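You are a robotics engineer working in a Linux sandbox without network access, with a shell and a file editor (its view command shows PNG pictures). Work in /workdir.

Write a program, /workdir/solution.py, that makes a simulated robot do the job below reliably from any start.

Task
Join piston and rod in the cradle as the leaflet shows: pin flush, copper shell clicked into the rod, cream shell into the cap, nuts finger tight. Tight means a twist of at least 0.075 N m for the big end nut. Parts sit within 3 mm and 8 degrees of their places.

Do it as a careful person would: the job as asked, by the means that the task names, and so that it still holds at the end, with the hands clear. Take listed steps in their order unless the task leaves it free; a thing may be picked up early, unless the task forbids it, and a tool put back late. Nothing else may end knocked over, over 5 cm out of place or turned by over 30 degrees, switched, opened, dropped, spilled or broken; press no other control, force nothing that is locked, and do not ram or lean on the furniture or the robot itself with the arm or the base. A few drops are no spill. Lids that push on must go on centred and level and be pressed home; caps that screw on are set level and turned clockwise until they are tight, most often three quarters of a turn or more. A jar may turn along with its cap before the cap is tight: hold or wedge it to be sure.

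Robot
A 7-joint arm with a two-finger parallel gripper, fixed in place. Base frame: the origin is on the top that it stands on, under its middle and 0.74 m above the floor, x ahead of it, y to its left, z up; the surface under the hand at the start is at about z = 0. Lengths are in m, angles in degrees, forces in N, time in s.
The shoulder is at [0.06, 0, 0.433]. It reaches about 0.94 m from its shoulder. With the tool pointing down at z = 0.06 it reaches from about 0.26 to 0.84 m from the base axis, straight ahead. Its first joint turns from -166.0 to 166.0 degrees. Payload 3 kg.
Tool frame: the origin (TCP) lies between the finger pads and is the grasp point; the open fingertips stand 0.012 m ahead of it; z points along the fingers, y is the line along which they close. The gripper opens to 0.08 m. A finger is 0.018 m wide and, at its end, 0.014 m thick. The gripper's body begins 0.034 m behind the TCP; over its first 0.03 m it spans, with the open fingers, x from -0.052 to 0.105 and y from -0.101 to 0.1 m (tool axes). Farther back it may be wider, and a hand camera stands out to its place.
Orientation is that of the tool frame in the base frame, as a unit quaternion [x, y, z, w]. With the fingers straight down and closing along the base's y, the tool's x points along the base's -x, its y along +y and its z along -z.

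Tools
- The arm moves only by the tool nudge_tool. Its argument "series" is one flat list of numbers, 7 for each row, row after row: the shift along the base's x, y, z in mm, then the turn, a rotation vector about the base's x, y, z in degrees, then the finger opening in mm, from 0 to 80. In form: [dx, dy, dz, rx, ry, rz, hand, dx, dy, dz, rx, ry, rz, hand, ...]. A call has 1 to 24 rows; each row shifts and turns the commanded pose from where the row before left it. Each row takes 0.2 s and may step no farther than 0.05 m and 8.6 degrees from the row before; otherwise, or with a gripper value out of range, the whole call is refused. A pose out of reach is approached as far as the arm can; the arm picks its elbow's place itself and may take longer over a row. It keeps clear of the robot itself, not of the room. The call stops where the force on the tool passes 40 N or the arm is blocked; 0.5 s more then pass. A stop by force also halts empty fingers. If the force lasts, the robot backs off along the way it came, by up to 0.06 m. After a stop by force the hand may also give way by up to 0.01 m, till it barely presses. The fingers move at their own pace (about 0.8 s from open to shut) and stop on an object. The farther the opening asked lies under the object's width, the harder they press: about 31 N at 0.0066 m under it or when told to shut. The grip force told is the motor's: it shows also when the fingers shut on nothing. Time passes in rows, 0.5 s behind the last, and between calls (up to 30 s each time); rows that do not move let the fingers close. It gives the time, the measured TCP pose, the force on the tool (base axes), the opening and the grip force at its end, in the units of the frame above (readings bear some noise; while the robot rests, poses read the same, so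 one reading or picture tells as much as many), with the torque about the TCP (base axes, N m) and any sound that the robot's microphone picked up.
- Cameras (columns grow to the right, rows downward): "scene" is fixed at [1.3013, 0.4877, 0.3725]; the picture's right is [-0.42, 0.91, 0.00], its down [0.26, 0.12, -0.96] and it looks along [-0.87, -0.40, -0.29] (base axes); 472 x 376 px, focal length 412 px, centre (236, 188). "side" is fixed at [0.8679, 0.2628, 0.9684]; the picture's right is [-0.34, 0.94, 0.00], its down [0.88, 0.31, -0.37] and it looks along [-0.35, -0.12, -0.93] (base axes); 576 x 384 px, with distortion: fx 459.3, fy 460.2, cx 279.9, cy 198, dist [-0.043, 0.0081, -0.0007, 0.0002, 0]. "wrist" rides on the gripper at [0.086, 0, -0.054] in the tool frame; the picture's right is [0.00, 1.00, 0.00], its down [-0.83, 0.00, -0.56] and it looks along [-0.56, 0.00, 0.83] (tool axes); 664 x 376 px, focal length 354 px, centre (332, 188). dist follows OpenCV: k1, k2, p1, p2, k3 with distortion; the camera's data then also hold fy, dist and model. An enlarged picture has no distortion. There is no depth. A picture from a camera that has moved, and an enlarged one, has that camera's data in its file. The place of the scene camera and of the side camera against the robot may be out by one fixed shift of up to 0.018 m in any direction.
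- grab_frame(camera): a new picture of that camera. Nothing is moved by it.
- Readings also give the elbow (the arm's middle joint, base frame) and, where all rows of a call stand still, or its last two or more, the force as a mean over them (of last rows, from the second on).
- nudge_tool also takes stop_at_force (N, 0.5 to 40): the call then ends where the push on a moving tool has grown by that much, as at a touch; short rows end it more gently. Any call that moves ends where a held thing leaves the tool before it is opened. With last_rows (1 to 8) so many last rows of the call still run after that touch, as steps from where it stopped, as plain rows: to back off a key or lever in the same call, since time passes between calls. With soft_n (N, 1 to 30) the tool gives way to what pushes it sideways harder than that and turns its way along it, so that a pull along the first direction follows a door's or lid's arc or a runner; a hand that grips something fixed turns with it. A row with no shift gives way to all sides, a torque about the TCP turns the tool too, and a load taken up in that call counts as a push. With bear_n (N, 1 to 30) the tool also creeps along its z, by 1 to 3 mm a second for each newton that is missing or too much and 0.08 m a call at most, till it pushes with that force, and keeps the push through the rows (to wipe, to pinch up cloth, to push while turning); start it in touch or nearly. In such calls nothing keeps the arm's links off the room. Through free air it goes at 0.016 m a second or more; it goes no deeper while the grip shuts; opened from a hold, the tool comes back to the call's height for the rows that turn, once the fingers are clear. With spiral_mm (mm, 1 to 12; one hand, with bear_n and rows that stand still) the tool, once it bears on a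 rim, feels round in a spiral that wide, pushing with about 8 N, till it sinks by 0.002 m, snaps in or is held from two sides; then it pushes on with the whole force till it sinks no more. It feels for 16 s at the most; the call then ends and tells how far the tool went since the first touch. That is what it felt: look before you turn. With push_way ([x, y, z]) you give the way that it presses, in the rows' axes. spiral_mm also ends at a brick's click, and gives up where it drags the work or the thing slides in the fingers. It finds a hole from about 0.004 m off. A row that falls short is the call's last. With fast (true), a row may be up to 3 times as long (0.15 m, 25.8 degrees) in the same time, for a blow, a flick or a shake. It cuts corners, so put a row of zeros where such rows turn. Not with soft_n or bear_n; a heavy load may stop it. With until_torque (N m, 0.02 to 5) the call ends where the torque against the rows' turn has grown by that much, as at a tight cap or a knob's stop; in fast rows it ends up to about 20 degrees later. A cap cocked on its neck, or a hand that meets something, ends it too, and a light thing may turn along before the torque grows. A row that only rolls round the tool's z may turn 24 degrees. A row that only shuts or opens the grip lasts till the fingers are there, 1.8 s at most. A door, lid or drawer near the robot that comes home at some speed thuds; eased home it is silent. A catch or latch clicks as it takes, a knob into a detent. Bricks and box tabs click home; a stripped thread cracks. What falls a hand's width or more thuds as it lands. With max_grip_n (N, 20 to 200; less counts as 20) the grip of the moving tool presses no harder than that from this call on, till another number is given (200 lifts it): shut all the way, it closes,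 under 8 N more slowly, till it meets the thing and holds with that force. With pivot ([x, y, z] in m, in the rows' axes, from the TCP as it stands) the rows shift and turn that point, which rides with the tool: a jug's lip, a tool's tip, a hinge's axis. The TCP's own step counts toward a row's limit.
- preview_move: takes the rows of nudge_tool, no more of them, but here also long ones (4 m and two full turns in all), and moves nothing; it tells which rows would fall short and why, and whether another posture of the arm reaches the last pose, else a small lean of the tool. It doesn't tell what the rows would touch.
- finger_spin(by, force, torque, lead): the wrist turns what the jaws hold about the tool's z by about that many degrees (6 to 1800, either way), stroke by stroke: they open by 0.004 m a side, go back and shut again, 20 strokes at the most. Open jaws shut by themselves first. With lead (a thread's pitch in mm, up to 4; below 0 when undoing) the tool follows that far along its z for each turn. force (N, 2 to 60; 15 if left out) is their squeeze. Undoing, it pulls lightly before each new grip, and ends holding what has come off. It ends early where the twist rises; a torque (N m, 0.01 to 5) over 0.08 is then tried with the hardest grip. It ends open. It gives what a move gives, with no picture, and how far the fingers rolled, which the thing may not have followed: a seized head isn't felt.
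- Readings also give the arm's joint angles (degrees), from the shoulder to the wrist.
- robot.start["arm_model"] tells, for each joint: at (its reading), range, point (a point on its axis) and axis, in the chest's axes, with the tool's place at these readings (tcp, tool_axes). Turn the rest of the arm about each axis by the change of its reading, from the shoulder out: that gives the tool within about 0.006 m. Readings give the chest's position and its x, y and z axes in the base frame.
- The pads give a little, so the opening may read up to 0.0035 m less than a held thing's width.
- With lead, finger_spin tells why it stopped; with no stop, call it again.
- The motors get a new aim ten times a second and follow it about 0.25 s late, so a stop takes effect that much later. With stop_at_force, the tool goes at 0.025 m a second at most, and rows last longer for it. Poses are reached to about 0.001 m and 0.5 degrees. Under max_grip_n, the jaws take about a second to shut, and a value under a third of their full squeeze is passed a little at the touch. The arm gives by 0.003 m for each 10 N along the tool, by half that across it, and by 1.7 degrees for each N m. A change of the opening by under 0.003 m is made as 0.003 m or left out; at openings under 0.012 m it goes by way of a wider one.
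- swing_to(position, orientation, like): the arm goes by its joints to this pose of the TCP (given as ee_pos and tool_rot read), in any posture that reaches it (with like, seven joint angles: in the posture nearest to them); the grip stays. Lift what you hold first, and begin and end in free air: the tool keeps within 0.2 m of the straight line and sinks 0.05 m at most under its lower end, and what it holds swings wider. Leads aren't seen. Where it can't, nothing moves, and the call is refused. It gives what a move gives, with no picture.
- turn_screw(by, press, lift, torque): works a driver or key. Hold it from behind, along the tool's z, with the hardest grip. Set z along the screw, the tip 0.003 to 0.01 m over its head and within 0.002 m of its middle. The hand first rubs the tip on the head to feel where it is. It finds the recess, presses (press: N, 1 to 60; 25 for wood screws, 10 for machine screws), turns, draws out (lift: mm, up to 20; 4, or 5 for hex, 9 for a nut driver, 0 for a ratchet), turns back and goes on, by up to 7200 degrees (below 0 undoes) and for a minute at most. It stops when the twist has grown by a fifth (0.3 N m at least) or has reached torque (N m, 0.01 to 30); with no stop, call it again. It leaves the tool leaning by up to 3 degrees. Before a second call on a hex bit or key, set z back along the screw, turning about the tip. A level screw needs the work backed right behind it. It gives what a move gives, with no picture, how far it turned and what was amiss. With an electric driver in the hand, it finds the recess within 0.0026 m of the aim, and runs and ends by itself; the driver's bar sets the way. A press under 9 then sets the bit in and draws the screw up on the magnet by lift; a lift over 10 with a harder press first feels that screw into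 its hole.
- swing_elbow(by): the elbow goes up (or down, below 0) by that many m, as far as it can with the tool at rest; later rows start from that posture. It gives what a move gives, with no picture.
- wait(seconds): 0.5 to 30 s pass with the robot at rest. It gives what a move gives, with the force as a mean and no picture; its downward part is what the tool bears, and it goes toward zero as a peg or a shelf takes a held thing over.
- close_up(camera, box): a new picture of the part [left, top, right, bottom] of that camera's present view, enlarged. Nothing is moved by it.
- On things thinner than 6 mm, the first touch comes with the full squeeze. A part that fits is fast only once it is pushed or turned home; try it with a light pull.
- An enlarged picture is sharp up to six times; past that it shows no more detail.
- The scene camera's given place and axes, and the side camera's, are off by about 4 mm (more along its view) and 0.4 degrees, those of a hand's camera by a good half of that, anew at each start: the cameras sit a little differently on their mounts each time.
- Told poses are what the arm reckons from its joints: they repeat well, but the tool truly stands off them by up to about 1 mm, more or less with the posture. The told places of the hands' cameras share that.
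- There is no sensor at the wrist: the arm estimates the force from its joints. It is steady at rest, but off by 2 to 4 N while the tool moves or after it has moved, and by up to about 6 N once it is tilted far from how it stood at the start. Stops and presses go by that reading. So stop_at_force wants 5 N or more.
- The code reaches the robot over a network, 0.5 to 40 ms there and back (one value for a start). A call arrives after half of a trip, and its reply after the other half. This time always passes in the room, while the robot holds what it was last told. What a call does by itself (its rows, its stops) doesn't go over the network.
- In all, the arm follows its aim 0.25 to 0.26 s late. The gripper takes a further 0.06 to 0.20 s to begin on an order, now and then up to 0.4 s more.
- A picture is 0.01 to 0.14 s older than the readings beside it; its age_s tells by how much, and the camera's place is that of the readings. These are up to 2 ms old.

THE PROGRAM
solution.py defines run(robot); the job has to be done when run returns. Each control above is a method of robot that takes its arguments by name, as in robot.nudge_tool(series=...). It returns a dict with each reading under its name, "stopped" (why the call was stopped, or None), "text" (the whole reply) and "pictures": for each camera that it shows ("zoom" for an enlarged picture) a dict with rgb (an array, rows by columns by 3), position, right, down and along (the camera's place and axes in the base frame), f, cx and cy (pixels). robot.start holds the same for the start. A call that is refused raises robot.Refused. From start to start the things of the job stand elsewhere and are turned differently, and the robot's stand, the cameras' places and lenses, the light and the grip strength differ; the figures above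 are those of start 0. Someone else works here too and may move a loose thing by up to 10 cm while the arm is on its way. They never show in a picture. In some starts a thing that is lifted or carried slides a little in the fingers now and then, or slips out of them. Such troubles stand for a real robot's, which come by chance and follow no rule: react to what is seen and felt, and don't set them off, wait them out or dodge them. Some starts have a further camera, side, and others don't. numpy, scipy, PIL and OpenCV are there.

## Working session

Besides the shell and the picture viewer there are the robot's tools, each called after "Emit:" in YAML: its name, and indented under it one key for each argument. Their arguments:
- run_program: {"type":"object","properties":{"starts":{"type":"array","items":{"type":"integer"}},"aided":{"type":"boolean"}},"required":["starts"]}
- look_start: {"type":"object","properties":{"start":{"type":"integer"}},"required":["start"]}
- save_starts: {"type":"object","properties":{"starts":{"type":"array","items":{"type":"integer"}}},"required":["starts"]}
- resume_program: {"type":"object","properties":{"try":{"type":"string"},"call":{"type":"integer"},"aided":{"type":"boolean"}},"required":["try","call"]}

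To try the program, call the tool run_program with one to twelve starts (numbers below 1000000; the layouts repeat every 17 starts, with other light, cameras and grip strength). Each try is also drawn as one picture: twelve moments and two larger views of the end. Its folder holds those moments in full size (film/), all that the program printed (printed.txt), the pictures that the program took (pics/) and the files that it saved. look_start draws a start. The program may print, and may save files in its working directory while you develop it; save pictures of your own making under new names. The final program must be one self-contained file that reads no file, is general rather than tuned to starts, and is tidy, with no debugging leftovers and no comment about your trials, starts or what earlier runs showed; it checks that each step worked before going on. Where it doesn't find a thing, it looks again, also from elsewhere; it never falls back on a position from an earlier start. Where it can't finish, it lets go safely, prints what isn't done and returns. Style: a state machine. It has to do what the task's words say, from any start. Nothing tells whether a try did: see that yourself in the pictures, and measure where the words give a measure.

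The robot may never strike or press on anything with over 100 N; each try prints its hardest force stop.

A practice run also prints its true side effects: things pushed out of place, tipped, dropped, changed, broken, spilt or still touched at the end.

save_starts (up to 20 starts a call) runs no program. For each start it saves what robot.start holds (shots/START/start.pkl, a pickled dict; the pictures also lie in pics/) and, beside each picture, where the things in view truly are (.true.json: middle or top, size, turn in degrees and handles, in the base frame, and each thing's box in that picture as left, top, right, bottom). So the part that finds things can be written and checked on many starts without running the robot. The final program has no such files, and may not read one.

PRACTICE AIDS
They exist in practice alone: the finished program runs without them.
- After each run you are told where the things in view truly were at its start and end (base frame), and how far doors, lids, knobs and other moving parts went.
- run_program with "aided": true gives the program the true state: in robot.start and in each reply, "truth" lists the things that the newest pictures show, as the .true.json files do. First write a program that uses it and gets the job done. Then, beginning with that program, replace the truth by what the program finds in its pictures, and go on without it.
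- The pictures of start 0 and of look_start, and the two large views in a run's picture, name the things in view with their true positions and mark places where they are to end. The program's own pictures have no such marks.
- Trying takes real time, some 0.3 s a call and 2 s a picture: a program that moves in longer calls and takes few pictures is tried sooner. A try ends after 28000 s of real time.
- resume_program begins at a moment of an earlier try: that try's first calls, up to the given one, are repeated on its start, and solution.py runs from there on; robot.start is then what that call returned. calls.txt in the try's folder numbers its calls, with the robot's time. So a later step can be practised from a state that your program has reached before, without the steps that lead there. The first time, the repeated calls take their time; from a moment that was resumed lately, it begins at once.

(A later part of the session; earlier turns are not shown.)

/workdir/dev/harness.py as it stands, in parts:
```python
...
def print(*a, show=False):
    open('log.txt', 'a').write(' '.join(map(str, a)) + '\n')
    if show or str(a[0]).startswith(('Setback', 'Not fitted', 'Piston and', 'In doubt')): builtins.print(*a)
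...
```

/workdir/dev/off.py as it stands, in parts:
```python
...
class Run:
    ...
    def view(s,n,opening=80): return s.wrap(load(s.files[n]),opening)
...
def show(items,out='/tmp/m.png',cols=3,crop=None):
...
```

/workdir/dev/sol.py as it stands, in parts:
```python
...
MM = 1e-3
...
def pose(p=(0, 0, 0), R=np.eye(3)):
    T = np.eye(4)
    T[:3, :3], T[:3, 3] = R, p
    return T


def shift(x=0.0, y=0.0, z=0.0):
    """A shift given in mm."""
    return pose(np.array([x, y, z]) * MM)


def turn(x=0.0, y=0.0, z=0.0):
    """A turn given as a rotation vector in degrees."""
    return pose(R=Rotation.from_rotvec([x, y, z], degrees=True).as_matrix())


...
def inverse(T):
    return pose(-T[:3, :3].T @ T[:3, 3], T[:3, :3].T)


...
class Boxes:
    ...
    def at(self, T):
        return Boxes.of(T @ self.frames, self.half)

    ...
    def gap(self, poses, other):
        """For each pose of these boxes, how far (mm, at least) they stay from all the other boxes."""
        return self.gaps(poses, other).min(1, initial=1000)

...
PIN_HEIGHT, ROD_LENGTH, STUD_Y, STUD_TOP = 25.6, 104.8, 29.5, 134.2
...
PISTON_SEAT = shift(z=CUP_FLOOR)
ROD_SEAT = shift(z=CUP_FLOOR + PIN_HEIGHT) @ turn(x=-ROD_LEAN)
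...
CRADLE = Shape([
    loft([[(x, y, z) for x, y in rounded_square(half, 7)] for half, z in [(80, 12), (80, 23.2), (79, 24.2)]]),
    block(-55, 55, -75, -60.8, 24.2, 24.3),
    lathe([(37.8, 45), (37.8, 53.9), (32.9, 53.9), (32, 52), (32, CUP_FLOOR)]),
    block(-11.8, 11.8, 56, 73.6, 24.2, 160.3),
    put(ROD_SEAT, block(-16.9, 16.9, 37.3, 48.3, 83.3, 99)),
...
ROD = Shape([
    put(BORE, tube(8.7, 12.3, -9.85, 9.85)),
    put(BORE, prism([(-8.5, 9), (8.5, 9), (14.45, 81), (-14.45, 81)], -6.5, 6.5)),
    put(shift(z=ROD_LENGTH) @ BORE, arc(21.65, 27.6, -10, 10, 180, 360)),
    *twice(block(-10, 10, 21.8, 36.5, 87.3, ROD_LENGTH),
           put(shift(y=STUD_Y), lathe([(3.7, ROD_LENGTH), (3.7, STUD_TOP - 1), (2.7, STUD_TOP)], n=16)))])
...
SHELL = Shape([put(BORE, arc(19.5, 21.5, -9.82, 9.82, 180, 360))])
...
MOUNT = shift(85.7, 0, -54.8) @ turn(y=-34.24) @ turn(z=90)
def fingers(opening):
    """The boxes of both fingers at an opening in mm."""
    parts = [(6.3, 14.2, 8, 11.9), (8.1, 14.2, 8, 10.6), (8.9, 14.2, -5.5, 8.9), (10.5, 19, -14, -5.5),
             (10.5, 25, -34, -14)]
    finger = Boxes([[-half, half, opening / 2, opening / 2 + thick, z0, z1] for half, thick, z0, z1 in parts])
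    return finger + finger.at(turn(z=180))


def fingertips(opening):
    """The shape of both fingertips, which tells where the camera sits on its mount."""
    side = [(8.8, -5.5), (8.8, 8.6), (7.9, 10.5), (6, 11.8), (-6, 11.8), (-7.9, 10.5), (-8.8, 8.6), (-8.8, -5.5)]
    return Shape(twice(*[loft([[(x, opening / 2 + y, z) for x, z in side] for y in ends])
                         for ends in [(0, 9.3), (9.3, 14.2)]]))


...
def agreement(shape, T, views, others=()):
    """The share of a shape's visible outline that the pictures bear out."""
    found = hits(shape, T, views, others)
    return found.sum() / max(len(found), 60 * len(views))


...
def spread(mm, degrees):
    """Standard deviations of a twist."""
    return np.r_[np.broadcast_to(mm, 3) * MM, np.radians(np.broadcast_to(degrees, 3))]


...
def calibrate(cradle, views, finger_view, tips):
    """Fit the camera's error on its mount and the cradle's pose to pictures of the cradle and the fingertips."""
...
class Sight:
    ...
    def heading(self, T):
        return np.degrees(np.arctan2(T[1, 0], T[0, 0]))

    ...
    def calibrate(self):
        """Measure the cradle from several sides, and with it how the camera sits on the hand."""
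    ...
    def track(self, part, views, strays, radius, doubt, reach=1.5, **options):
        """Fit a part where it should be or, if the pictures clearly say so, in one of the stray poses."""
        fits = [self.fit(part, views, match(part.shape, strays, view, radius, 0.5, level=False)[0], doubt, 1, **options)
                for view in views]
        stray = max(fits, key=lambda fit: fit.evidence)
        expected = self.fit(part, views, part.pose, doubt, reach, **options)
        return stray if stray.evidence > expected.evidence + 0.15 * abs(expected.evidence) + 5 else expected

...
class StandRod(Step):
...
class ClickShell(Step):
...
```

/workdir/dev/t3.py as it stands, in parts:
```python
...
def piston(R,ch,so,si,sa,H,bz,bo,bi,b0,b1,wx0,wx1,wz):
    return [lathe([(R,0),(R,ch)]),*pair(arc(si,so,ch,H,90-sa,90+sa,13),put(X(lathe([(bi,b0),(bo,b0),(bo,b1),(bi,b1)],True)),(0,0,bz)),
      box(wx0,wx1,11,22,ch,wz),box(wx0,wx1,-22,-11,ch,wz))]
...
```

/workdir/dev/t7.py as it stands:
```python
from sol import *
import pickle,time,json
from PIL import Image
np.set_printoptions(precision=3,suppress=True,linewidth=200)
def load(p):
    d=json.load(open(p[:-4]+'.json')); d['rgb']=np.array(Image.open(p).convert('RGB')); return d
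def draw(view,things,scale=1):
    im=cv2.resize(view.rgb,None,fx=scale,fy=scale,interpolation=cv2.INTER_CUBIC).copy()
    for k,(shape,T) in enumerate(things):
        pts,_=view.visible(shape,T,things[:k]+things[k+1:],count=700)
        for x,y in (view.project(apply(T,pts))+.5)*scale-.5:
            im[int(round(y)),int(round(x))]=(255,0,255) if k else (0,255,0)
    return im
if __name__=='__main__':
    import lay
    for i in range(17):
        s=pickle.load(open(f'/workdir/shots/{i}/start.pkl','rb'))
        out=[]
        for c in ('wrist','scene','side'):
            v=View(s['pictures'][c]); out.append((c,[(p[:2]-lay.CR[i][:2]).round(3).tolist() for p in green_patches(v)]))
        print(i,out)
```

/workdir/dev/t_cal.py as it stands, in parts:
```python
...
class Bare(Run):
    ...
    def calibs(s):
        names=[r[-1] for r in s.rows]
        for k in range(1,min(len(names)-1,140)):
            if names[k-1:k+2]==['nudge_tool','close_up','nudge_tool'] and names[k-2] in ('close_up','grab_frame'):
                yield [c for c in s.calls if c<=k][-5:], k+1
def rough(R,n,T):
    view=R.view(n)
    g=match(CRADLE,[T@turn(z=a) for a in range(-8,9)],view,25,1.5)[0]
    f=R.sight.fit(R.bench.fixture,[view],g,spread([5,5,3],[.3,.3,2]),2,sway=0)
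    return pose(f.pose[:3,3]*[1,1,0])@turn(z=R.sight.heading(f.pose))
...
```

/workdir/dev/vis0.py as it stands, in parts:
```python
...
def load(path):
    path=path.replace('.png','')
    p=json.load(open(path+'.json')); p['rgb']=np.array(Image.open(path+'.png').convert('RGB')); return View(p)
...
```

View /tmp/m.png

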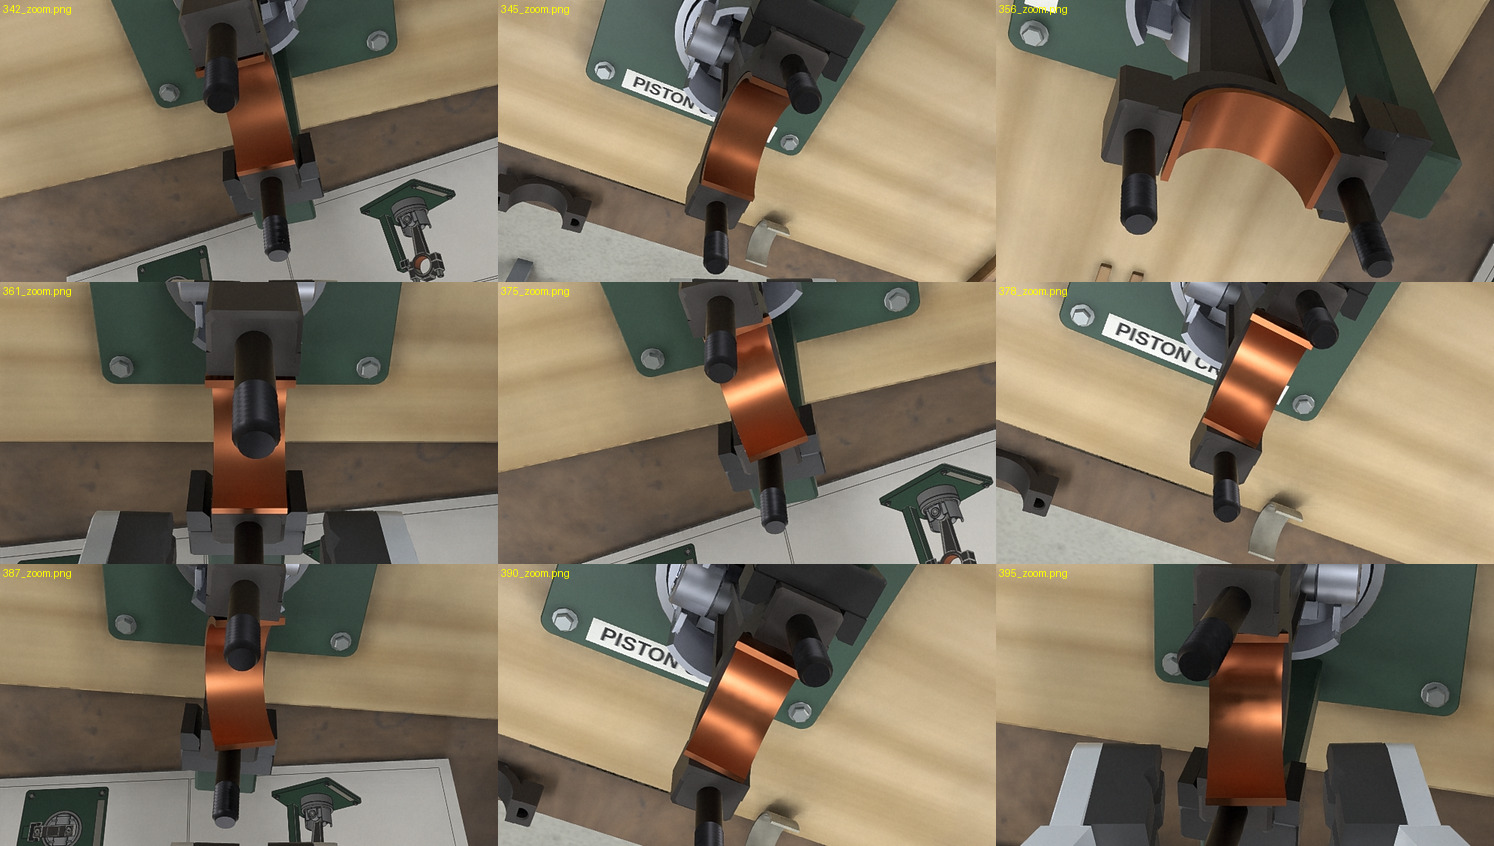

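```bash
cd /workdir; cat src/f_sight.py; sed -n 150,322p src/d_arm.py
```

```text
# ------------------------------------------------------------------------------------- sight

@dataclass
class Fit:
    evidence: float
    agreement: float
    pose: np.ndarray
    views: list = ()


class Sight:
    """Finds and measures things with the hand camera."""
    SLIDING = spread([3, 3, 0.01], [0.01, 0.01, 2])     # the doubt about a thing that can only slide on the board

    def __init__(self, arm, bench):
        self.arm, self.bench = arm, bench

    def heading(self, T):
        return np.degrees(np.arctan2(T[1, 0], T[0, 0]))

    def look_down(self, target):
        """Point the camera at a place from so high up that nothing on the table is in the way."""
        bearing = np.degrees(np.arctan2(target[1], target[0]))
        unknown = STAND + Boxes([[-1000, 1000, -1000, 1000, -100, 290]])
        tools = [self.arm.camera_at(target, 520, bearing, dip) for dip in (65, 75, 85)]
        self.arm.travel_to_best(tools, [1, 0, 0], unknown)

    def fit_cradle(self, T):
        """Fit the cradle to an enlarged picture, near a pose or one of its quarter turns."""
        view = self.arm.picture(apply(T, CRADLE.middle), 0.14)
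        guesses = [match(CRADLE, [T @ turn(z=quarter + a) for a in range(-8, 9)], view, 25, 1.5)[0]
                   for quarter in range(0, 360, 90)]
        fits = [self.fit(self.bench.fixture, [view], T, spread([5, 5, 3], [0.3, 0.3, 2]), 2, sway=0) for T in guesses]
        return max(fits, key=lambda fit: fit.agreement)

    def find_cradle(self):
        """Look down from high up, bearing by bearing, until the cradle shows."""
        arm = self.arm
        arm.glide(moved(arm.pose, EZ * max(0.38 - arm.pose[2, 3], 0)), step=40)
        ahead = np.degrees(np.arctan2(arm.pose[1, 3], arm.pose[0, 3]))
        for reach, bearing in product((0.5, 0.68), sorted(range(-80, 121, 40), key=lambda b: abs(b - ahead))):
            with suppress(Unreachable):
                self.look_down(apply(turn(z=bearing), reach * EX))
                view = arm.picture()
                guesses = [[pose(spot) @ turn(z=a) for a in range(0, 360, 4)] for spot in green_spots(view)]
                rough = [self.fit_cradle(match(CRADLE, turns, view, 70, 3)[0]) for turns in guesses]
                for T in (fit.pose for fit in rough if fit.agreement > 0.5):
                    self.look_down(T[:3, 3])
                    seen = self.fit_cradle(T)
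                    if seen.agreement > 0.75:
                        place = pose(seen.pose[:3, 3] * [1, 1, 0]) @ turn(z=self.heading(seen.pose))
                        self.bench.fixture.pose = self.bench.board = place
                        return
        raise Setback('the cradle is nowhere to be seen')

    def calibrate(self):
        """Measure the cradle from several sides, and with it how the camera sits on the hand."""
        arm, bench = self.arm, self.bench
        target, views = apply(bench.cradle, [0, 0.01, 0.05]), []
        ways = list(product((230, 280), range(0, 360, 20), (45, 60, 75)))
        for k in range(4):
            tools = [arm.camera_at(target, *way) for way in ways]
            costs = [way[0] / 100 + sum(4 * np.exp(-apart(T, view.tool)[1] / 40) for view in views)
                     for way, T in zip(ways, tools)]
            arm.travel_to_best(tools, costs, bench.obstacles())
            views.append(arm.picture(target, 0.11))
        arm.set_grip(30)
        tips = arm.picture(apply(arm.pose, [0.005, 0, 0.003]), 0.02), fingertips(arm.opening)
        arm.set_grip(80)
        arm.correction, bench.fixture.pose = calibrate(bench.cradle, views, *tips)
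        if agreement(CRADLE, bench.cradle, views) < 0.7 or agreement(tips[1], np.eye(4), tips[:1]) < 0.45:
            arm.correction = np.eye(4)
            raise Setback('the pictures of the cradle do not agree')
        bench.board = bench.cradle

    def find_leaflet(self):
        """Measure where the leaflet stands, which opens up the strip of table in front of it."""
        bench = self.bench
        ways = np.array(list(product((500, 420), range(0, 360, 30), (60, 75))))
        costs = 2 * np.abs(np.sin(np.radians(ways[:, 1] - 90) / 2)) - ways[:, 0] / 80
        view = self.look(apply(bench.board, [0, 0.2, 0]), 0.3, ways + [0, self.heading(bench.board), 0], costs)
        places = product(range(-120, 121, 20), range(160, 251, 15), range(-15, 16, 2))
        guesses = match(SHEET, [bench.board @ shift(x, y) @ turn(z=a) for x, y, a in places], view, 12, 2)
        fits = [self.fit(bench.leaflet, [view], T, self.SLIDING, 2, sway=0) for T in guesses[:6]]
        seen = max(fits, key=lambda fit: fit.evidence)
        if seen.agreement > 0.6 and seen.evidence > 70:
            bench.leaflet.pose = seen.pose

    def stand_back(self, x, y, heading, dip):
        """Take the camera high over a place given in the board's frame."""
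        arm, bench = self.arm, self.bench
        ways = list(product((290, 330, 380), (0, 180, 30, -30, 150, 210, 90, 270), range(dip, dip - 31, -10)))
        target, ahead = apply(bench.board, [x * MM, y * MM, 0]), self.heading(bench.board) + heading
        tools = [arm.camera_at(target, far, ahead + a, down) for far, a, down in ways]
        costs = [far / 30 + 4 * abs(np.sin(np.radians(a))) + (dip - down) / 8 for far, a, down in ways]
        arm.travel_to_best(tools, costs, bench.obstacles())

    def retire(self):
        """Take the hand well clear of the work."""
        ways = np.array(list(product((480, 400, 320), range(0, 360, 30), (60, 75))))
        tools = [self.arm.camera_at(self.bench.fixture.middle, *way) for way in ways]
        self.arm.travel_to_best(tools, -ways[:, 0] / 25, self.bench.obstacles())

    def unexplained(self, view):
        """Which edges of a picture lie where parts can be, and belong to nothing that is known."""
        bench, pixels = self.bench, np.argwhere(view.edges)[:, ::-1]
        points = view.on_plane(pixels, bench.ground(view.on_plane(pixels, 0.01))[:, None] + 4 * MM)
        lines = LABEL.at(bench.cradle) + BOARD_EDGES.at(bench.board)
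        known = (bench.things() + lines + view.hand.grown(2).at(view.pose)).grown(3)
        x, y, _ = apply(inverse(bench.board), points).T / MM
        return (abs(x) < 590) & (-232 < y) & (y < 260) & ~known.block(view.eye, points)

    def candidates(self, part, view, guesses, radius, count):
        """The likeliest unlike poses of a part, within radius mm of the guesses."""
        shape, others, unlike = part.shape, self.bench.scenery(part), []
        for T in match(shape, guesses, view, radius, max(1, shape.radius / MM / 20))[:200]:
            if len(unlike) < count and all(apart(T @ twin, other)[1] > 20 for other in unlike for twin in part.twins):
                unlike.append(T)
        poses = [match(shape, T @ wobbles(shape), view, 4, 0.8)[0] for T in unlike]
        poses = [refine(shape, T, [view], spread(4, 6), (1.5, 1, 0.7, 0.4), others, sway=0) for T in poses]
        return sorted(poses, key=lambda T: -evidence(shape, T, [view], others))

    def look(self, middle, radius, ways, costs, earlier=()):
        """A picture of a sphere from one of the ways (distance, heading, dip), unlike the earlier views."""
        tools = [self.arm.camera_at(middle, *way) for way in ways]
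        eyes = (tools @ self.arm.mount)[:, :3, 3]
        for view in earlier:
            costs = costs + 6 * np.exp(-(angle(eyes - middle, view.eye - middle) / 40) ** 2)
        self.arm.travel_to_best(tools, costs, self.bench.obstacles())
        return self.arm.picture(middle, radius)

    def look_at(self, part, earlier=()):
        """A picture of a loose part from where least hides it."""
        near = max(135, 2.3 * part.shape.radius / MM + 30)
        ways = list(product((near, near + 50, near + 120, near + 180), range(0, 360, 20), (40, 56, 72)))
        things = self.bench.supports() + self.bench.things(part)
        points = apply(part.pose, part.shape.corners[::7]) + EZ * 2 * MM
        eyes = [(self.arm.camera_at(part.middle, *way) @ self.arm.mount)[:3, 3] for way in ways]
        costs = np.array([8 * things.block(eye, points).mean() + way[0] / 60 + abs(way[2] - 52) / 50
                          for way, eye in zip(ways, eyes)])
        return self.look(part.middle, part.shape.radius * 1.1 + 0.012, ways, costs, earlier)

    def fit(self, part, views, guess, doubt, reach=1.5, hosts=(), **options):
        """Refine a guess at a part's pose, with its hosts as anchors; returns the evidence, agreement and pose."""
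        others, anchors = self.bench.scenery(part, *hosts), [(host.shape, host.pose) for host in hosts]
        reaches = [r for r in (2, 1.5, 1, 0.7, 0.4, 0.25) if r <= reach]
        T = refine(part.shape, guess, views, doubt, reaches, others, anchors, **options)
        scene = part.shape, T, views, others + anchors
        return Fit(evidence(*scene), agreement(*scene), T, views)

    def track(self, part, views, strays, radius, doubt, reach=1.5, **options):
        """Fit a part where it should be or, if the pictures clearly say so, in one of the stray poses."""
        fits = [self.fit(part, views, match(part.shape, strays, view, radius, 0.5, level=False)[0], doubt, 1, **options)
                for view in views]
        stray = max(fits, key=lambda fit: fit.evidence)
        expected = self.fit(part, views, part.pose, doubt, reach, **options)
        return stray if stray.evidence > expected.evidence + 0.15 * abs(expected.evidence) + 5 else expected

    def measure(self, part):
        """Measure a loose part from two sides; returns the views."""
        bench, shape, others, fits = self.bench, part.shape, self.bench.scenery(part), []
        views = [self.look_at(part)]
        tumbled = pose(EZ * bench.elevation(shape, part.pose)) @ bench.lying(part, part.middle, anyhow=True)
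        for T in self.candidates(part, views[0], np.concatenate([part.pose @ wobbles(shape), tumbled]), 15, 4):
            if agreement(shape, T, [views[0]], others) > 0.5 or evidence(shape, T, [views[0]], others) > 60:
                if len(views) == 1:
                    part.pose = T
                    views.append(self.look_at(part, views))
                ray = unit(apply(T, shape.middle) - views[0].eye) * MM
                depths = [moved(T, ray * k) for k in np.arange(-20, 20, 0.5)]
                for guess in match(shape, depths, views[1], 1, 0.45)[:3:2]:
                    fits.append(self.fit(part, views, guess, spread(2, 4), 1))
        best = max(fits, key=lambda fit: fit.evidence, default=Fit(0, 0, part.pose))
        for _ in range(2 if fits else 0):           # one view leaves the tilt in doubt
            part.pose = best.pose
            best = self.track(part, views, best.pose @ wobbles(shape), 4, spread(2, 4), 1)
        part.pose = best.pose
        if best.agreement < 0.55 or best.evidence < 100 or part.middle[2] < bench.ground(part.middle) + 3 * MM:
            raise Lost(part, 'is not where it seemed to be')
        if shape is SHELL and (max(redness(view, part.pose) for view in views) > 0.5) != (part is bench.copper):
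            raise Lost(part, 'was taken for the other shell')
        if shape is not SHELL and bench.buried(part):
            raise Lost(part, 'was taken for a piece of the work')
        part.pose = bench.settled(part)
        return views

    def examine(self, part, ways, doubt, strays, hosts):
        """Fit a part in the cradle to two pictures, taken from some of the distances, headings and dips."""
        ways, views = np.array(list(product(*ways))) + [0, self.heading(self.bench.cradle), 0], []
        for _ in range(2):
            views.append(self.look(part.middle, part.shape.radius + 0.012, ways, ways[:, 0] / 60, views))
        return self.track(part, views, part.pose @ np.array(strays), 2.5 * doubt[:3].min() / MM + 1, doubt, hosts=hosts)

    def trace_cradle(self, view):
        """Fit the cradle where it was or, if the picture clearly says so, where it may have been slid."""
        old = guess = self.bench.cradle
        for turns, radius, slack in (range(-40, 41, 4), 110, 4), (range(-8, 9), 25, 2), (range(-3, 4), 8, 1):
            guess = match(CRADLE, [guess @ turn(z=a) for a in turns], view, radius, slack)[0]
        fits = [self.fit(self.bench.fixture, [view], T, self.SLIDING, 2, sway=0) for T in (old, guess)]
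        return max(fits, key=lambda fit: fit.evidence)

    def follow_cradle(self):
        """Look whether the cradle has been moved; what sits in it has then moved along."""
        bench, views = self.bench, []
        ways = np.array(list(product((330, 400), range(0, 360, 20), (60, 75))))
        for _ in range(3):
            views.append(self.look(bench.fixture.middle, 0.19, ways, ways[:, 0] / 60, views))
            seen = self.trace_cradle(views[-1])
            if seen.agreement > 0.6:
                if max(apart(bench.cradle, seen.pose)) > 2.5:
                    bench.move_cradle(seen.pose)
                    closer = [(230, 280), range(0, 360, 20), (45, 60)]
                    bench.move_cradle(self.examine(bench.fixture, closer, self.SLIDING, [np.eye(4)], ()).pose)
                return
        raise Setback('the cradle is no longer to be seen')

    def sightings(self, part, views):
        """Where a part may lie, going by some overviews: the likeliest places first, and tilted poses last."""
        shape, tried = part.shape, []
        spots = [(busy, view, view.on_plane(pixel, 0.025)) for view in views
                 for pixel, busy in zip(*busy_spots(view, self.unexplained(view), shape.radius, 4))]
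        spots.sort(key=lambda spot: -spot[0])
        for anyhow, count in ((False, 12), (True, 6)):
            found = [(self.candidates(part, view, self.bench.lying(part, spot, anyhow),
                                      max(0.7 * shape.radius / MM, 14), 1 + 2 * anyhow)[0], [view])
                     for busy, view, spot in spots[:count] if busy > 0.2 * spots[0][0]]
            for T, where in sorted(found, key=lambda pair: -evidence(shape, *pair)):
                middle = apply(T, shape.middle)
                if agreement(shape, T, where) > 0.58 and all(np.linalg.norm(middle - p) > 0.015 for p in tried):
                    tried.append(middle)
                    yield T

    def search(self, part, places):
        """Look closely at each of the places where a part may be; returns whether it was there."""
        for part.pose in places:
            try:
                self.measure(part)
                return True
            except Setback:
                part.pose = None
        return False

    def search_perches(self, part, fall):
        """Look whether a part that fell from some pose has been caught on top of something."""
        bench, perches = self.bench, self.bench.perches(part, fall)
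        bench.suspects = sum((part.shape.boxes.at(T) for T in perches), CLUTTER.at(bench.board))
        self.search(part, perches)
        bench.suspects = Boxes()

    def survey(self):
        """Look the bench over, from ever other places; returns whether all missing parts were found."""
        bench = self.bench
        for first, y, heading, dip in [(-260, -40, 0, 90), (-200, -20, 0, 90), (-320, 20, 90, 65), (-260, -90, 30, 70)]:
            views = []
            for x in range(first, 431, 125):
                with suppress(Unreachable):
                    self.stand_back(x, y, heading, dip)
                    views.append(self.arm.mosaic())
            if all(self.search(part, self.sightings(part, views)) for part in bench.missing()):
                return True
        return False
        self.force = np.array(reply['force'])
        self.heard.update(*(re.findall(r'\w+', line) for line in re.findall(r'heard:(.*)', reply['text'])))
        return reply

    def call(self, name, **arguments):
        try:
            reply = self.read(getattr(self.robot, name)(**arguments))
        except self.robot.Refused as refusal:
            raise Unreachable(f'{name} was refused: {refusal}')
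        if 'passed its limit' in (reply['stopped'] or ''):
            print(f'Knock: {name} was stopped by the force limit at {reply["clock"]:.0f} s.')
        return reply

    def go(self, *targets, step=20, slack=6, **options):
        """Move straight through the targets, by step mm a row; returns whether nothing stopped the arm."""
        rows, corners = [], [self.aim, *targets]
        for last, target in zip(corners, targets):
            way = (target[:3, 3] - last[:3, 3]) / MM
            spin = Rotation.from_matrix(target[:3, :3] @ last[:3, :3].T).as_rotvec(degrees=True)
            count = int(max(np.linalg.norm(way) / step, np.linalg.norm(spin) / 6)) + 1
            rows += [[*way / count, *spin / count, self.grip]] * count
        for first in range(0, len(rows), 24):
            self.call('nudge_tool', series=np.ravel(rows[first:first + 24]).tolist(), **options)
            if self.reply['stopped']:
                break
        arrived = not self.reply['stopped'] and apart(self.pose, targets[-1])[0] < slack
        self.aim = targets[-1] if arrived else self.pose
        if len(targets) == 1 and 'line' in (self.reply['stopped'] or ''):
            along = unit(way + 1e-9)
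            self.aim = moved(corners[0], along * (along @ (self.pose - corners[0])[:3, 3]))
        return arrived

    def glide(self, *targets, **options):
        """Move straight through what should be free air."""
        arrived = self.go(*targets, **options)
        if not self.reply['stopped'] and apart(self.pose, targets[-1])[0] > 0.9:
            self.aim = self.pose
            arrived = self.go(targets[-1], **options)
        if not arrived:
            raise Setback(f'the arm was held up: {self.reply["stopped"]}')

    def press(self, target, force):
        """Touch what lies on the way to a target and push it straight down, until it snaps or bears the force."""
        unloaded = self.force
        self.go(target, step=2, stop_at_force=5)
        for _ in range(16):
            load = self.force - unloaded
            if 'snap' in self.heard or load[2] > force:
                break
            if not self.go(moved(self.aim, np.r_[0.15 * load[:2], -2] * MM), slack=30):
                break

    def set_grip(self, opening, **options):
        self.grip = float(np.clip(opening, 0, 80))
        self.call('nudge_tool', series=[0, 0, 0, 0, 0, 0, self.grip], **options)

    def swing(self, target, q):
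        self.call('swing_to', position=target[:3, 3].tolist(), like=np.degrees(q).tolist(),
                  orientation=Rotation.from_matrix(target[:3, :3]).as_quat().tolist())
        arrived = not self.reply['stopped'] and apart(self.pose, target)[0] < 6
        self.aim = target if arrived else self.pose
        if not arrived:
            raise Setback(f'the arm was held up: {self.reply["stopped"]}')

    def ease(self, target, q):
        """Swing in short stages: that keeps the arm close to its way, and too slow to throw a part that slips."""
        for between in np.linspace(self.q, q, int(apart(self.pose, target)[0] / 30) + 2)[1:-1]:
            with suppress(Unreachable):
                self.swing(self.kinematics.tools([between])[0], between)
        self.swing(target, q)

    def route(self, goal, obstacles, load, peril, rise):
        """A clear way to a goal posture: out, across at least rise m higher, and in again.

        Returns the postures along it, and the room (mm) that it leaves.
        """
        arm = self.kinematics
        body = HAND + WRIST + fingers(self.opening) + load
        ends = arm.tools([self.q, goal])
        end_gaps = body.gaps(ends, obstacles)
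        slopes = np.where(end_gaps < -5, 0.6, 0.1)
        leeway = np.minimum(arm.gaps(self.q[None], obstacles) - 1, 0)       # a forearm that is too near may get away
        exits, entries = (arm.ways_out(q, (-130, -70, 70, 130) if peril else ()) for q in (self.q, goal))
        stops = np.vstack([exits, entries])

        @cache
        def clear(first, second, margin):
            way = np.linspace(stops[first], stops[second], int(np.abs(stops[first] - stops[second]).max() / 0.04) + 2)
            tools = arm.tools(way)
            travelled = np.linalg.norm(tools[:, None, :3, 3] - ends[:, :3, 3], axis=2) / MM
            needed = np.minimum(end_gaps - 1 + slopes * travelled[..., None], margin).min(1)
            between = way[travelled.min(1) > 15]
            return (body.gaps(tools, obstacles) > needed).all() and arm.clear(between, obstacles, leeway).all()

        def leg(first, second):
            return np.linspace(first, second, int(np.ceil(np.abs((second - first) * arm.SWEEP).max() / 0.8)) + 1)[1:]

        heights = arm.tools(stops)[:, 2, 3]
        ways = [(0, out, back, len(exits)) for out in range(len(exits)) for back in range(len(exits), len(stops))
                if min(heights[[out, back]] - ends[:, 2, 3]) > rise]
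        order = np.argsort(arm.effort(stops[np.array(ways, int).reshape(-1, 4)], peril), kind='stable')
        for margin in (25, 12, 4):
            begun = (ways[k] for k in order if clear(*ways[k][:2], margin) and clear(*ways[k][2:], margin))
            for rank, way in enumerate(begun):
                if rank % (rank // 100 + 1) == 0 and clear(*way[1:3], margin):      # dear ways are only sampled
                    return [q for a, b in zip(way, way[1:]) for q in leg(stops[a], stops[b])][:-1], margin
        raise Unreachable('there is no clear way for the arm')

    def travel(self, target, goal, obstacles, load=Boxes(), peril=None):
        """Take the tool and its load to a pose and posture without touching anything, if need be by a higher way."""
        for rise in (-1, 0.09, 0.2):
            with suppress(Unreachable):
                postures, margin = self.route(goal, obstacles, load, peril, rise)
                move = self.ease if peril or margin < 20 else self.swing
                for q in postures:
                    move(self.kinematics.tools([q])[0], q)
                return move(target, goal)
        raise Unreachable('the arm finds no way to its goal')

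    def travel_to_best(self, targets, costs, obstacles):
        """Go to the cheapest of some poses that the arm can reach."""
        targets = np.array(targets)
        room = (HAND + WRIST + fingers(self.opening)).gap(targets, obstacles)
        costs = np.where(room > 12, costs + 3 * np.exp(-room / 15), np.inf)
        short = np.argsort(costs)[:min(np.isfinite(costs).sum(), 200)]
        if len(short):
            q, strain = self.kinematics.postures(targets[short], obstacles)
            total = costs[short] + strain + 0.25 * np.abs((q - self.q) * [1, 1, 1, 1, 1, 1, 0.5]).sum(1)
            for k in np.argsort(total)[:min(np.isfinite(total).sum(), 5)]:
                with suppress(Unreachable):
                    return self.travel(targets[short[k]], q[k], obstacles)
        raise Unreachable('the arm cannot get to a place to look from')

    @property
    def mount(self):
        return MOUNT @ self.correction

    def drift(self, view):
        """How far the tool's told place lies from where a fitted view puts it."""
        return (self.pose - view.pose @ inverse(self.mount))[:3, 3]

    def enlarged(self, box):
        return self.robot.close_up(camera='wrist', box=[int(edge) for edge in box])['pictures']['zoom']

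    def view(self, picture):
        view = View(picture, self.correction)
        view.tool = self.pose
        view.hand = fingers(self.opening).grown(0.4).at(inverse(self.mount))
        return view

    def picture(self, middle=None, radius=0.0):
        """A view of the hand camera, enlarged on a sphere if one is given."""
        lens, size = self.lens, np.array(self.lens['rgb'].shape[1::-1])
        if middle is not None:
            local = apply(inverse(self.pose @ self.mount), middle)
            half = size / 2 * max(2 * lens['f'] * radius / max(local[2], 0.02) / size[1], 1 / 6)
            if half[0] < 0.45 * size[0]:
                centre = [lens['cx'], lens['cy']] + lens['f'] * local[:2] / max(local[2], 0.02)
                centre = np.clip(centre, half, size - half)
                return self.view(self.enlarged(np.round(np.r_[centre - half, centre + half])))
        return self.view(self.robot.grab_frame(camera='wrist')['pictures']['wrist'])

    def mosaic(self):
        """The camera's whole view, put together from its four enlarged quarters."""
        height, width = np.array(self.lens['rgb'].shape[:2]) // 2
        tiles = [[self.enlarged([x, y, x + width, y + height]) for x in (0, width)] for y in (0, height)]
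        halves = [stitch(*[np.swapaxes(tile['rgb'], 0, 1) for tile in row]).swapaxes(0, 1) for row in tiles]
        return self.view({**tiles[0][0], 'rgb': stitch(*halves)})

    def camera_at(self, target, distance, heading, dip):
        """The tool's pose that points the camera at a target, along a heading and downward by dip degrees."""
        camera = pose(target) @ turn(z=heading) @ turn(y=90 + dip) @ turn(z=90) @ shift(z=-distance)
        return camera @ inverse(self.mount)
```

```bash
cd /workdir/dev; cat off.py | head -60; cat > t_1134.py <<'EOF'
from t_cal import *
R=Bare('062_start1134'); T0=pose([.413,.279,0])
ns,fn=next(R.calibs())
best=None
for h in range(0,360,15):
    try:
        T=rough(R,ns[0],T0@turn(z=h)); a=agreement(CRADLE,T,[R.view(ns[0])])
    except Exception as e: continue
    if best is None or a>best[0]: best=(a,T)
T=best[1]; print(best[0],T[:3,3],R.sight.heading(T))
views=[R.view(n) for n in ns[1:]]; fv=R.view(fn,30); tips=fingertips(30)
corr,C=calibrate(T,views,fv,tips)
import pickle; pickle.dump((corr,C),open('/tmp/c1134.pkl','wb'))
print(C[:3,3],R.sight.heading(C))
EOF
time python3 t_1134.py
```

```text
"""offline access to a run's pictures: R=Run('023_start9'); R.view(55), R.mosaic(26), R.bench"""
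import glob, json, pickle, sys, time
sys.path.insert(0,'/workdir/dev')
from sol import *
from PIL import Image
from t7 import load, draw
np.set_printoptions(precision=2, suppress=True, linewidth=200)
class Run:
    def __init__(s, name, state=None):
        s.d='/workdir/runs/'+name
        s.calls=[int(l.split()[0]) for l in open(s.d+'/calls.txt') if l.split()[-1] in ('close_up','grab_frame')]
        s.files=dict(zip(s.calls,sorted((f for f in glob.glob(s.d+'/pics/*.png') if '/000_' not in f),key=lambda f:int(f.split('/')[-1].split('_')[0]))))
        fs=sorted(glob.glob(s.d+'/state_*.pkl'),key=lambda f:int(f.split('_')[-1][:-4]))
        s.st=pickle.load(open(s.d+f'/state_{state}.pkl' if state else fs[-1],'rb'))
        s.bench=Bench(); s.bench.fixture.pose=s.bench.board=s.st['cradle']
        for p,(T,f) in zip(s.bench.parts,s.st['parts']): p.pose,p.fitted=T,f
        for p,x in zip(s.bench.parts,s.st.get('solids',[])):
            if x: p.shape=Shape(x)
        s.sight=Sight(None,s.bench)
    def wrap(s,p,opening=80):
        v=View(p,s.st['corr']); v.rgb=np.uint8(np.clip(p['rgb'],0,255)); v.hand=fingers(opening).grown(0.4).at(inverse(MOUNT@s.st['corr'])); return v
    def view(s,n,opening=80): return s.wrap(load(s.files[n]),opening)
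    def mosaics(s): 
        out=[];skip=0
        for n in s.calls:
            if n>skip and all(n+k in s.files for k in range(4)): out.append(n+3); skip=n+3
        return out
    def mosaic(s,n):
        t=[load(s.files[k]) for k in range(n-3,n+1)]
        halves=[stitch(*[x['rgb'].swapaxes(0,1) for x in t[k:k+2]]).swapaxes(0,1) for k in (0,2)]
        return s.wrap({**t[0],'rgb':stitch(*halves)})
def show(items,out='/tmp/m.png',cols=3,crop=None):
    ims=[]
    for v,things in items:
        rgb=v.rgb; v.rgb=np.uint8(np.clip(255*(np.clip(rgb,0,255)/255)**0.7,0,255)); im=draw(v,things); v.rgb=rgb
        if im.shape[1]>700:
            x,y=np.clip(v.project(apply(things[0][1],things[0][0].middle)).astype(int),[166,94],v.size-[166,94])
            im=cv2.resize(im[y-94:y+94,x-166:x+166],None,fx=2,fy=2,interpolation=cv2.INTER_NEAREST)
        ims.append(im)
    while len(ims)%cols: ims.append(ims[0]*0)
    Image.fromarray(np.vstack([np.hstack(ims[k:k+cols]) for k in range(0,len(ims),cols)])).save(out)
0.9462809917355371 [0.42 0.28 0.  ] 45.17280608778226
[0.41 0.28 0.  ] 45.12642809190483
real	0m5.620s
user	0m5.708s
sys	0m0.465s
```

```bash
cd /workdir; cat src/e_bench.py
```

```text
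# ------------------------------------------------------------------------------------- bench

@dataclass(eq=False)
class Grasp:
    tool: np.ndarray            # the tool's pose in the part's frame
    width: float                # mm between the pads
    cost: float
    skew: tuple = (0, 0, 0)     # the turn by which the pads stand off square until they shut

    @property
    def taking(self):
        return self.tool @ turn(*self.skew)

    @property
    def opening(self):
        slant = np.radians(abs(self.skew[2]))
        return min(self.width / np.cos(slant) + 18 * np.tan(slant) + 10, 80)


def fan(centre, width, depths, cost=0.0, angles=range(0, 360, 4)):
    """Grasps that close along the y of a frame in a part, from all round and with the camera on either side.

    The tool stays back from the frame's origin by one of the depths; the first ones are the best.
    """
    return [Grasp(centre @ turn(y=180 + a) @ shift(z=-back) @ turn(z=roll), width, cost + 0.4 * rank)
            for a in angles for rank, back in enumerate(depths) for roll in (0, 180)]


ALONG_BORE = turn(z=90)
UPRIGHT, UPSIDE_DOWN, ON_FACE, ON_FLANK = np.eye(4), turn(y=180), turn(y=90), turn(x=90)
HALF_TURNS = [np.eye(4), turn(z=180)]


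@dataclass(eq=False)
class Part:
    name: str
    shape: Shape
    rests: list             # the ways that it can lie, beginning with the one that it is first wanted in
    twins: list             # turns that leave it looking the same
    grasps: list            # grasps by which it can be fitted
    other_grasps: list      # grasps that only serve to lay it down differently
    pose: np.ndarray = None
    engaged: bool = False   # whether it has been left in its place, to be driven home or checked
    fitted: bool = False

    @property
    def middle(self):
        return apply(self.pose, self.shape.middle)


def shell(name):
    by_faces = [grasp for a in range(-75, 76, 15) for grasp in
                fan(turn(x=a) @ shift(z=-21.5) @ ALONG_BORE, 19.6, [5, 9, 12], 0.5, range(-60, 61, 10))]
    by_wall = [grasp for a in range(-60, 61, 20) for grasp in
               fan(turn(x=a) @ shift(z=-19.45) @ ON_FLANK, 4.1, [4, 8], 4, (70, 90, 110, 250, 270, 290))]
    return Part(name, SHELL, [UPRIGHT, ON_FACE, UPSIDE_DOWN], HALF_TURNS,
                fan(shift(z=-21.5) @ ALONG_BORE, 19.6, [13.2], angles=[0]),
                by_faces + by_wall + fan(shift(z=-2), 43, [0, 4, 7, 12, 16], angles=range(0, 360, 6)))


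def nut(name):
    flats = [turn(z=a) for a in range(0, 180, 60)]
    return Part(name, NUT, [UPRIGHT, ON_FLANK], [turn(y=a) @ turn(z=b) for a in (0, 180) for b in range(0, 360, 60)],
                [grasp for T in flats for grasp in fan(T, 13, [13.5], angles=[0, 180])],
                [grasp for T in flats for grasp in fan(T, 13, [7, 9.5, 12]) + fan(T @ ALONG_BORE, 15, [7, 9.5], 0.5)
                 + fan(T @ ALONG_BORE, 15, [12], 1.3, [*range(-60, 61, 4), *range(120, 241, 4)])]
                + fan(ON_FLANK, NUT_HEIGHT, [7, 9.5, 12], 0.5, range(0, 360, 10)))


class Bench:
    """What is known about the cradle and the parts."""

    def __init__(self):
        self.fixture = Part('cradle', CRADLE, [], [], [], [])
        self.leaflet = Part('leaflet', SHEET, [], [], [], [])
        self.board = None           # the frame of the board and the table: the cradle's, as it was first found
        self.suspects = Boxes()     # where a part that is being looked for may stand
        self.piston = Part('piston', PISTON, [UPRIGHT, ON_FLANK, UPSIDE_DOWN], HALF_TURNS,
                           fan(shift(z=PIN_HEIGHT) @ ALONG_BORE, 54, [3, 6]),
                           [grasp for a in range(-70, 71, 14) for grasp in
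                            fan(shift(z=32) @ turn(z=a), min(62, 69 - abs(a) / 6), [0, 5], 0.5 + abs(a) / 25)])
        self.rod = Part('rod', ROD, [ON_FACE, turn(x=103)], HALF_TURNS,
                        fan(shift(z=60), 25.8, [5]) + fan(shift(z=62) @ ALONG_BORE, 13, [5], 2),
                        fan(shift(z=96), 73, [5], 1) + fan(shift(z=40), 22.5, [5], 1.5)
                        + fan(shift(z=44) @ ALONG_BORE, 13, [5, 9], 2.5))
        self.pin = Part('pin', PIN, [UPRIGHT, ON_FACE], [turn(z=a) @ turn(x=b) for a in (0, 180) for b in (0, -10, 10)],
                        [grasp for x in (-24, 24) for grasp in fan(shift(x=x), 16, [6, 7.5], angles=range(-44, 45, 4))],
                        [grasp for x in (0, -22, 22) for grasp in fan(shift(x=x), 16, [6, 7.5], abs(x) / 22)]
                        + fan(ALONG_BORE, PIN_LENGTH, [7.5, 10, 12], 1))
        self.copper, self.cream = shell('copper shell'), shell('cream shell')
        self.cap = Part('cap', CAP, [UPSIDE_DOWN, ON_FACE, UPRIGHT], HALF_TURNS,
                        fan(shift(z=9.8), 74.8, [5, 7]),
                        fan(shift(z=22) @ ALONG_BORE, 20, [3, 7], 0.5)
                        + [grasp for y in (-29, 29) for closing, width in [(ALONG_BORE, 20), (ON_FLANK, CAP_HEIGHT)]
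                           for grasp in fan(shift(y=y, z=9.8) @ closing, width, [4, 8], 1, range(0, 360, 8))])
        self.nuts = [nut('first nut'), nut('second nut')]
        self.parts = [self.piston, self.rod, self.cap, self.pin, self.copper, self.cream, *self.nuts]   # large first

    @property
    def cradle(self):
        return self.fixture.pose

    def known(self, *without):
        return [part for part in self.parts if part.pose is not None and part not in without]

    def missing(self):
        return [part for part in self.parts if part.pose is None and not part.fitted]

    @contextmanager
    def supposing(self, places):
        """The bench as it would be with some parts in other places."""
        before = {part: part.pose for part in places}
        for part, place in places.items():
            part.pose = place
        try:
            yield
        finally:
            for part, place in before.items():
                part.pose = place

    def move_cradle(self, place):
        motion = place @ inverse(self.cradle)
        for part in [self.fixture, *(part for part in self.known() if part.engaged or part.fitted)]:
            part.pose = motion @ part.pose

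    def supports(self):
        return (TABLE + BOARD).at(self.board)

    def things(self, *without):
        """The boxes of all that is known to stand on the table and the board."""
        leaflet = LEAFLET.at(self.board) if self.leaflet.pose is None else SHEET.boxes.at(self.leaflet.pose)
        furniture = STAND + RAILS.at(self.board) + leaflet + (FIXTURE + BOLTS).at(self.cradle)
        return sum((part.shape.boxes.at(part.pose) for part in self.known(*without)), furniture)

    def obstacles(self, *without):
        """All that the arm has to keep off, with the room that missing parts might take."""
        unknown = (CLUTTER if self.missing() else CHOCKS).at(self.board) + self.suspects
        return self.supports() + self.things(*without) + unknown

    def scenery(self, *without):
        """The shapes that may hide a part from the camera."""
        return [(part.shape, part.pose) for part in [self.fixture, *self.known()] if part not in without]

    def ground(self, points):
        """The height of the table, the board or the cradle's plate under some points."""
        def within(frame, half):
            return (np.abs(apply(inverse(frame), points)[..., :2]) < np.array(half) * MM).all(-1)

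        under = [within(self.cradle, (80, 80)), within(self.board @ shift(y=-20), (310, 150))]
        return self.board[2, 3] + np.select(under, [PLATE_TOP, BOARD_TOP]) * MM

    def peril(self, points):
        """How likely a part that fell from some points would be to go over the table's front edge."""
        _, y, z = np.moveaxis(apply(inverse(self.board), points) / MM, -1, 0)
        return np.exp(-np.maximum(y - TABLE_FRONT, 0) / (10 + 0.3 * np.abs(z)))

    def rested(self, shape, T):
        """One or more poses, raised or lowered until the shape touches what is under it."""
        corners = shape.hull @ np.swapaxes(T[..., :3, :3], -1, -2) + T[..., None, :3, 3]
        T = T.copy()
        T[..., 2, 3] += (self.ground(corners) - corners[..., 2]).max(-1)
        return T

    def elevation(self, shape, T):
        """How high a shape is over the ground."""
        return max((T - self.rested(shape, T))[2, 3], 0)

    def lying(self, part, spot, anyhow=False):
        """The poses in which a part may lie at a spot: in one of its rests or, if asked for, tilted as well."""
        ups = None if anyhow else [rest[2, :3] for rest in part.rests]
        return self.rested(part.shape, pose(spot) @ attitudes(part.shape, ups))

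    def free_spots(self, part, count=6):
        """Roomy places on the board, within easy reach and away from the table's edge, each with its cost."""
        grid = product(range(-260, 261, 20), range(-130, 71, 20))
        spots = np.array([self.board @ shift(x, y, BOARD_TOP) for x, y in grid])
        things, size = self.things(part), part.shape.radius / MM
        low, high = (Boxes([[-1, 1, -1, 1, z, z + 50]]).gap(spots, things) for z in (1, 100))
        reach = np.hypot(spots[:, 0, 3] - 0.06, spots[:, 1, 3])
        costs = (4 * np.exp((size - low) / 20) + 6 * np.exp(-high / 80) + ((reach - 0.48) / 0.15) ** 2
                 + 2 * np.linalg.norm(spots[:, :3, 3] - part.middle, axis=1) + np.where(low > size + 3, 0, np.inf)
                 + 20 * self.peril(spots[:, :3, 3] + 0.1 * EZ))
        chosen = []
        while len(chosen) < count and np.isfinite(costs.min()):
            chosen.append((costs.min(), spots[costs.argmin(), :3, 3]))
            costs[np.linalg.norm(spots[:, :3, 3] - chosen[-1][1], axis=1) < 0.07] = np.inf
        return chosen

    def perches(self, part, fall, count=12):
        """The poses in which a part that fell from some pose may be caught on top of things, the nearest first."""
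        things, found = self.things(part), []
        for x, y in sorted(product(range(-40, 41, 10), repeat=2), key=lambda aside: np.hypot(*aside)):
            way = np.array([shift(x, y, z) @ fall for z in range(15, -int(fall[2, 3] / MM), -3)])
            blocked = part.shape.boxes.gap(way, things) < -1
            for T in way[:-1][blocked[1:] > blocked[:-1]]:
                if self.elevation(part.shape, T) > 6 * MM and all(apart(T, other)[0] > 19 for other in found):
                    found.append(T)
        return found[:count]

    def buried(self, part):
        """Whether the middle of a part lies deep inside one that is fitted."""
        fitted = sum((other.shape.boxes.at(other.pose) for other in self.known(part) if other.fitted), Boxes())
        return Boxes([0] * 6).gap(pose(part.middle), fitted)[0] < -4

    def settled(self, part):
        """The part's pose without what a picture cannot tell: a round part's roll and a flat one's slight tilt."""
        T, up = part.pose, part.pose[2, :3]
        if part.shape is PIN:
            return T @ turn(x=np.degrees(np.arctan2(-up[1], up[2])))
        if part.shape is SHELL and abs(up[0]) < 0.1:
            rests = [unit(up * [0, 1, 1])]
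        else:
            rests = [(rest @ twin)[2, :3] for rest in part.rests for twin in part.twins]
        nearest = min(rests, key=lambda rest: angle(rest, up))
        if angle(nearest, up) > 3:
            return T
        about = pose(part.shape.middle)
        return T @ about @ aligning(nearest, up) @ inverse(about)
```

```bash
cd /workdir/dev; cat > t_1134b.py <<'EOF'
from t_cal import *
import pickle
R=Bare('062_start1134'); corr,C=pickle.load(open('/tmp/c1134.pkl','rb')); R.st['corr']=corr
b=R.bench; b.fixture.pose=b.board=C; S=R.sight
b.piston.pose=C@PISTON_SEAT; b.piston.fitted=True
def rel(seat,T):
    e=inverse(seat)@T; return e[:3,3]/MM, Rotation.from_matrix(e[:3,:3]).as_rotvec(degrees=True)
items=[]
for rodv,shv,pick in [((308,311),(313,315),319),((338,341),(344,347),351)]:
    b.copper.pose=None
    b.rod.pose=C@ROD_SEAT; b.rod.fitted=True
    views=[R.view(n) for n in rodv]
    _,doubt,strays=StandRod.SIGHTING
    f=S.track(b.rod,views,b.rod.pose@np.array(strays),2.5*doubt[:3].min()/MM+1,doubt,hosts=[b.fixture])
    print('rod',f.agreement,*rel(C@ROD_SEAT,f.pose)); b.rod.pose=f.pose
    seat=b.rod.pose@shift(z=ROD_LENGTH); b.copper.pose=seat
    views=[R.view(n) for n in shv]
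    _,doubt,strays=ClickShell.SIGHTING
    f=S.track(b.copper,views,seat@np.array(strays),2.5*doubt[:3].min()/MM+1,doubt,hosts=[b.rod])
    print('shell',f.agreement,f.evidence,*rel(seat,f.pose))
    items+=[(v,[(SHELL,f.pose)]) for v in views]
    v=R.view(pick,29.6)
    tool=v.pose@inverse(MOUNT@corr)@shift(z=42)
    print('tool',*rel(seat,tool), 'axes',(inverse(seat)@tool)[:3,:3].round(2).tolist())
    print('tool in shell',*rel(f.pose,tool))
    for o in (29.6,24,22,20.5): print(o,fingers(o).gap(tool,ROD.boxes.at(b.rod.pose)))
    items+=[(v,[(SHELL,f.pose)])]
    # wider search
    st=[shift(z=z)@turn(x=a)@turn(y=c,z=d) for z in range(0,9,2) for a in range(-30,31,5) for c in range(-24,25,6) for d in range(-16,17,4)]
    g=S.track(b.copper,views,seat@np.array(st),5,spread(2,5),hosts=[b.rod])
    print('wide',g.agreement,g.evidence,*rel(seat,g.pose))
show(items,cols=3)
EOF
time python3 t_1134b.py
```

```text
rod 0.621580547112462 [-0.99 -0.13  0.12] [-0.09  0.12 -0.78]
shell 0.9708193041526375 553.1500000000001 [0.22 0.36 0.86] [-0.24 -0.1   0.97]
tool [ 0.34  0.77 -7.22] [ 128.29 -126.12    0.53] axes [[0.02, -1.0, 0.0], [-1.0, -0.02, -0.01], [0.01, -0.0, -1.0]]
tool in shell [ 0.11  0.45 -8.08] [ 127.29 -127.27    0.15]
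29.6 [4.28]
24 [1.48]
22 [0.48]
20.5 [-0.27]
wide 0.9719416386083053 554.1500000000001 [0.22 0.36 0.86] [-0.23 -0.1   1.01]
rod 0.5462822458270106 [-1.09 -0.16 -0.05] [-0.17  0.12 -0.77]
shell 0.418705035971223 47.74999999999999 [-0.62 -0.34  3.39] [ 9.03  0.04 -0.32]
tool [ -2.59 -16.88   1.58] [-124.57  126.53  -29.14] axes [[-0.04, -0.97, 0.23], [-0.97, -0.01, -0.23], [0.22, -0.23, -0.95]]
tool in shell [ -1.88 -16.63   0.81] [ 120.53 -119.52   37.8 ]
29.6 [2.81]
24 [0.01]
22 [-0.99]
20.5 [-1.74]
wide 0.8165680473372781 315.40000000000003 [-3.49  1.05  1.97] [ 11.98 -12.98   2.06]
real	0m11.743s
user	0m14.160s
sys	0m0.108s
```

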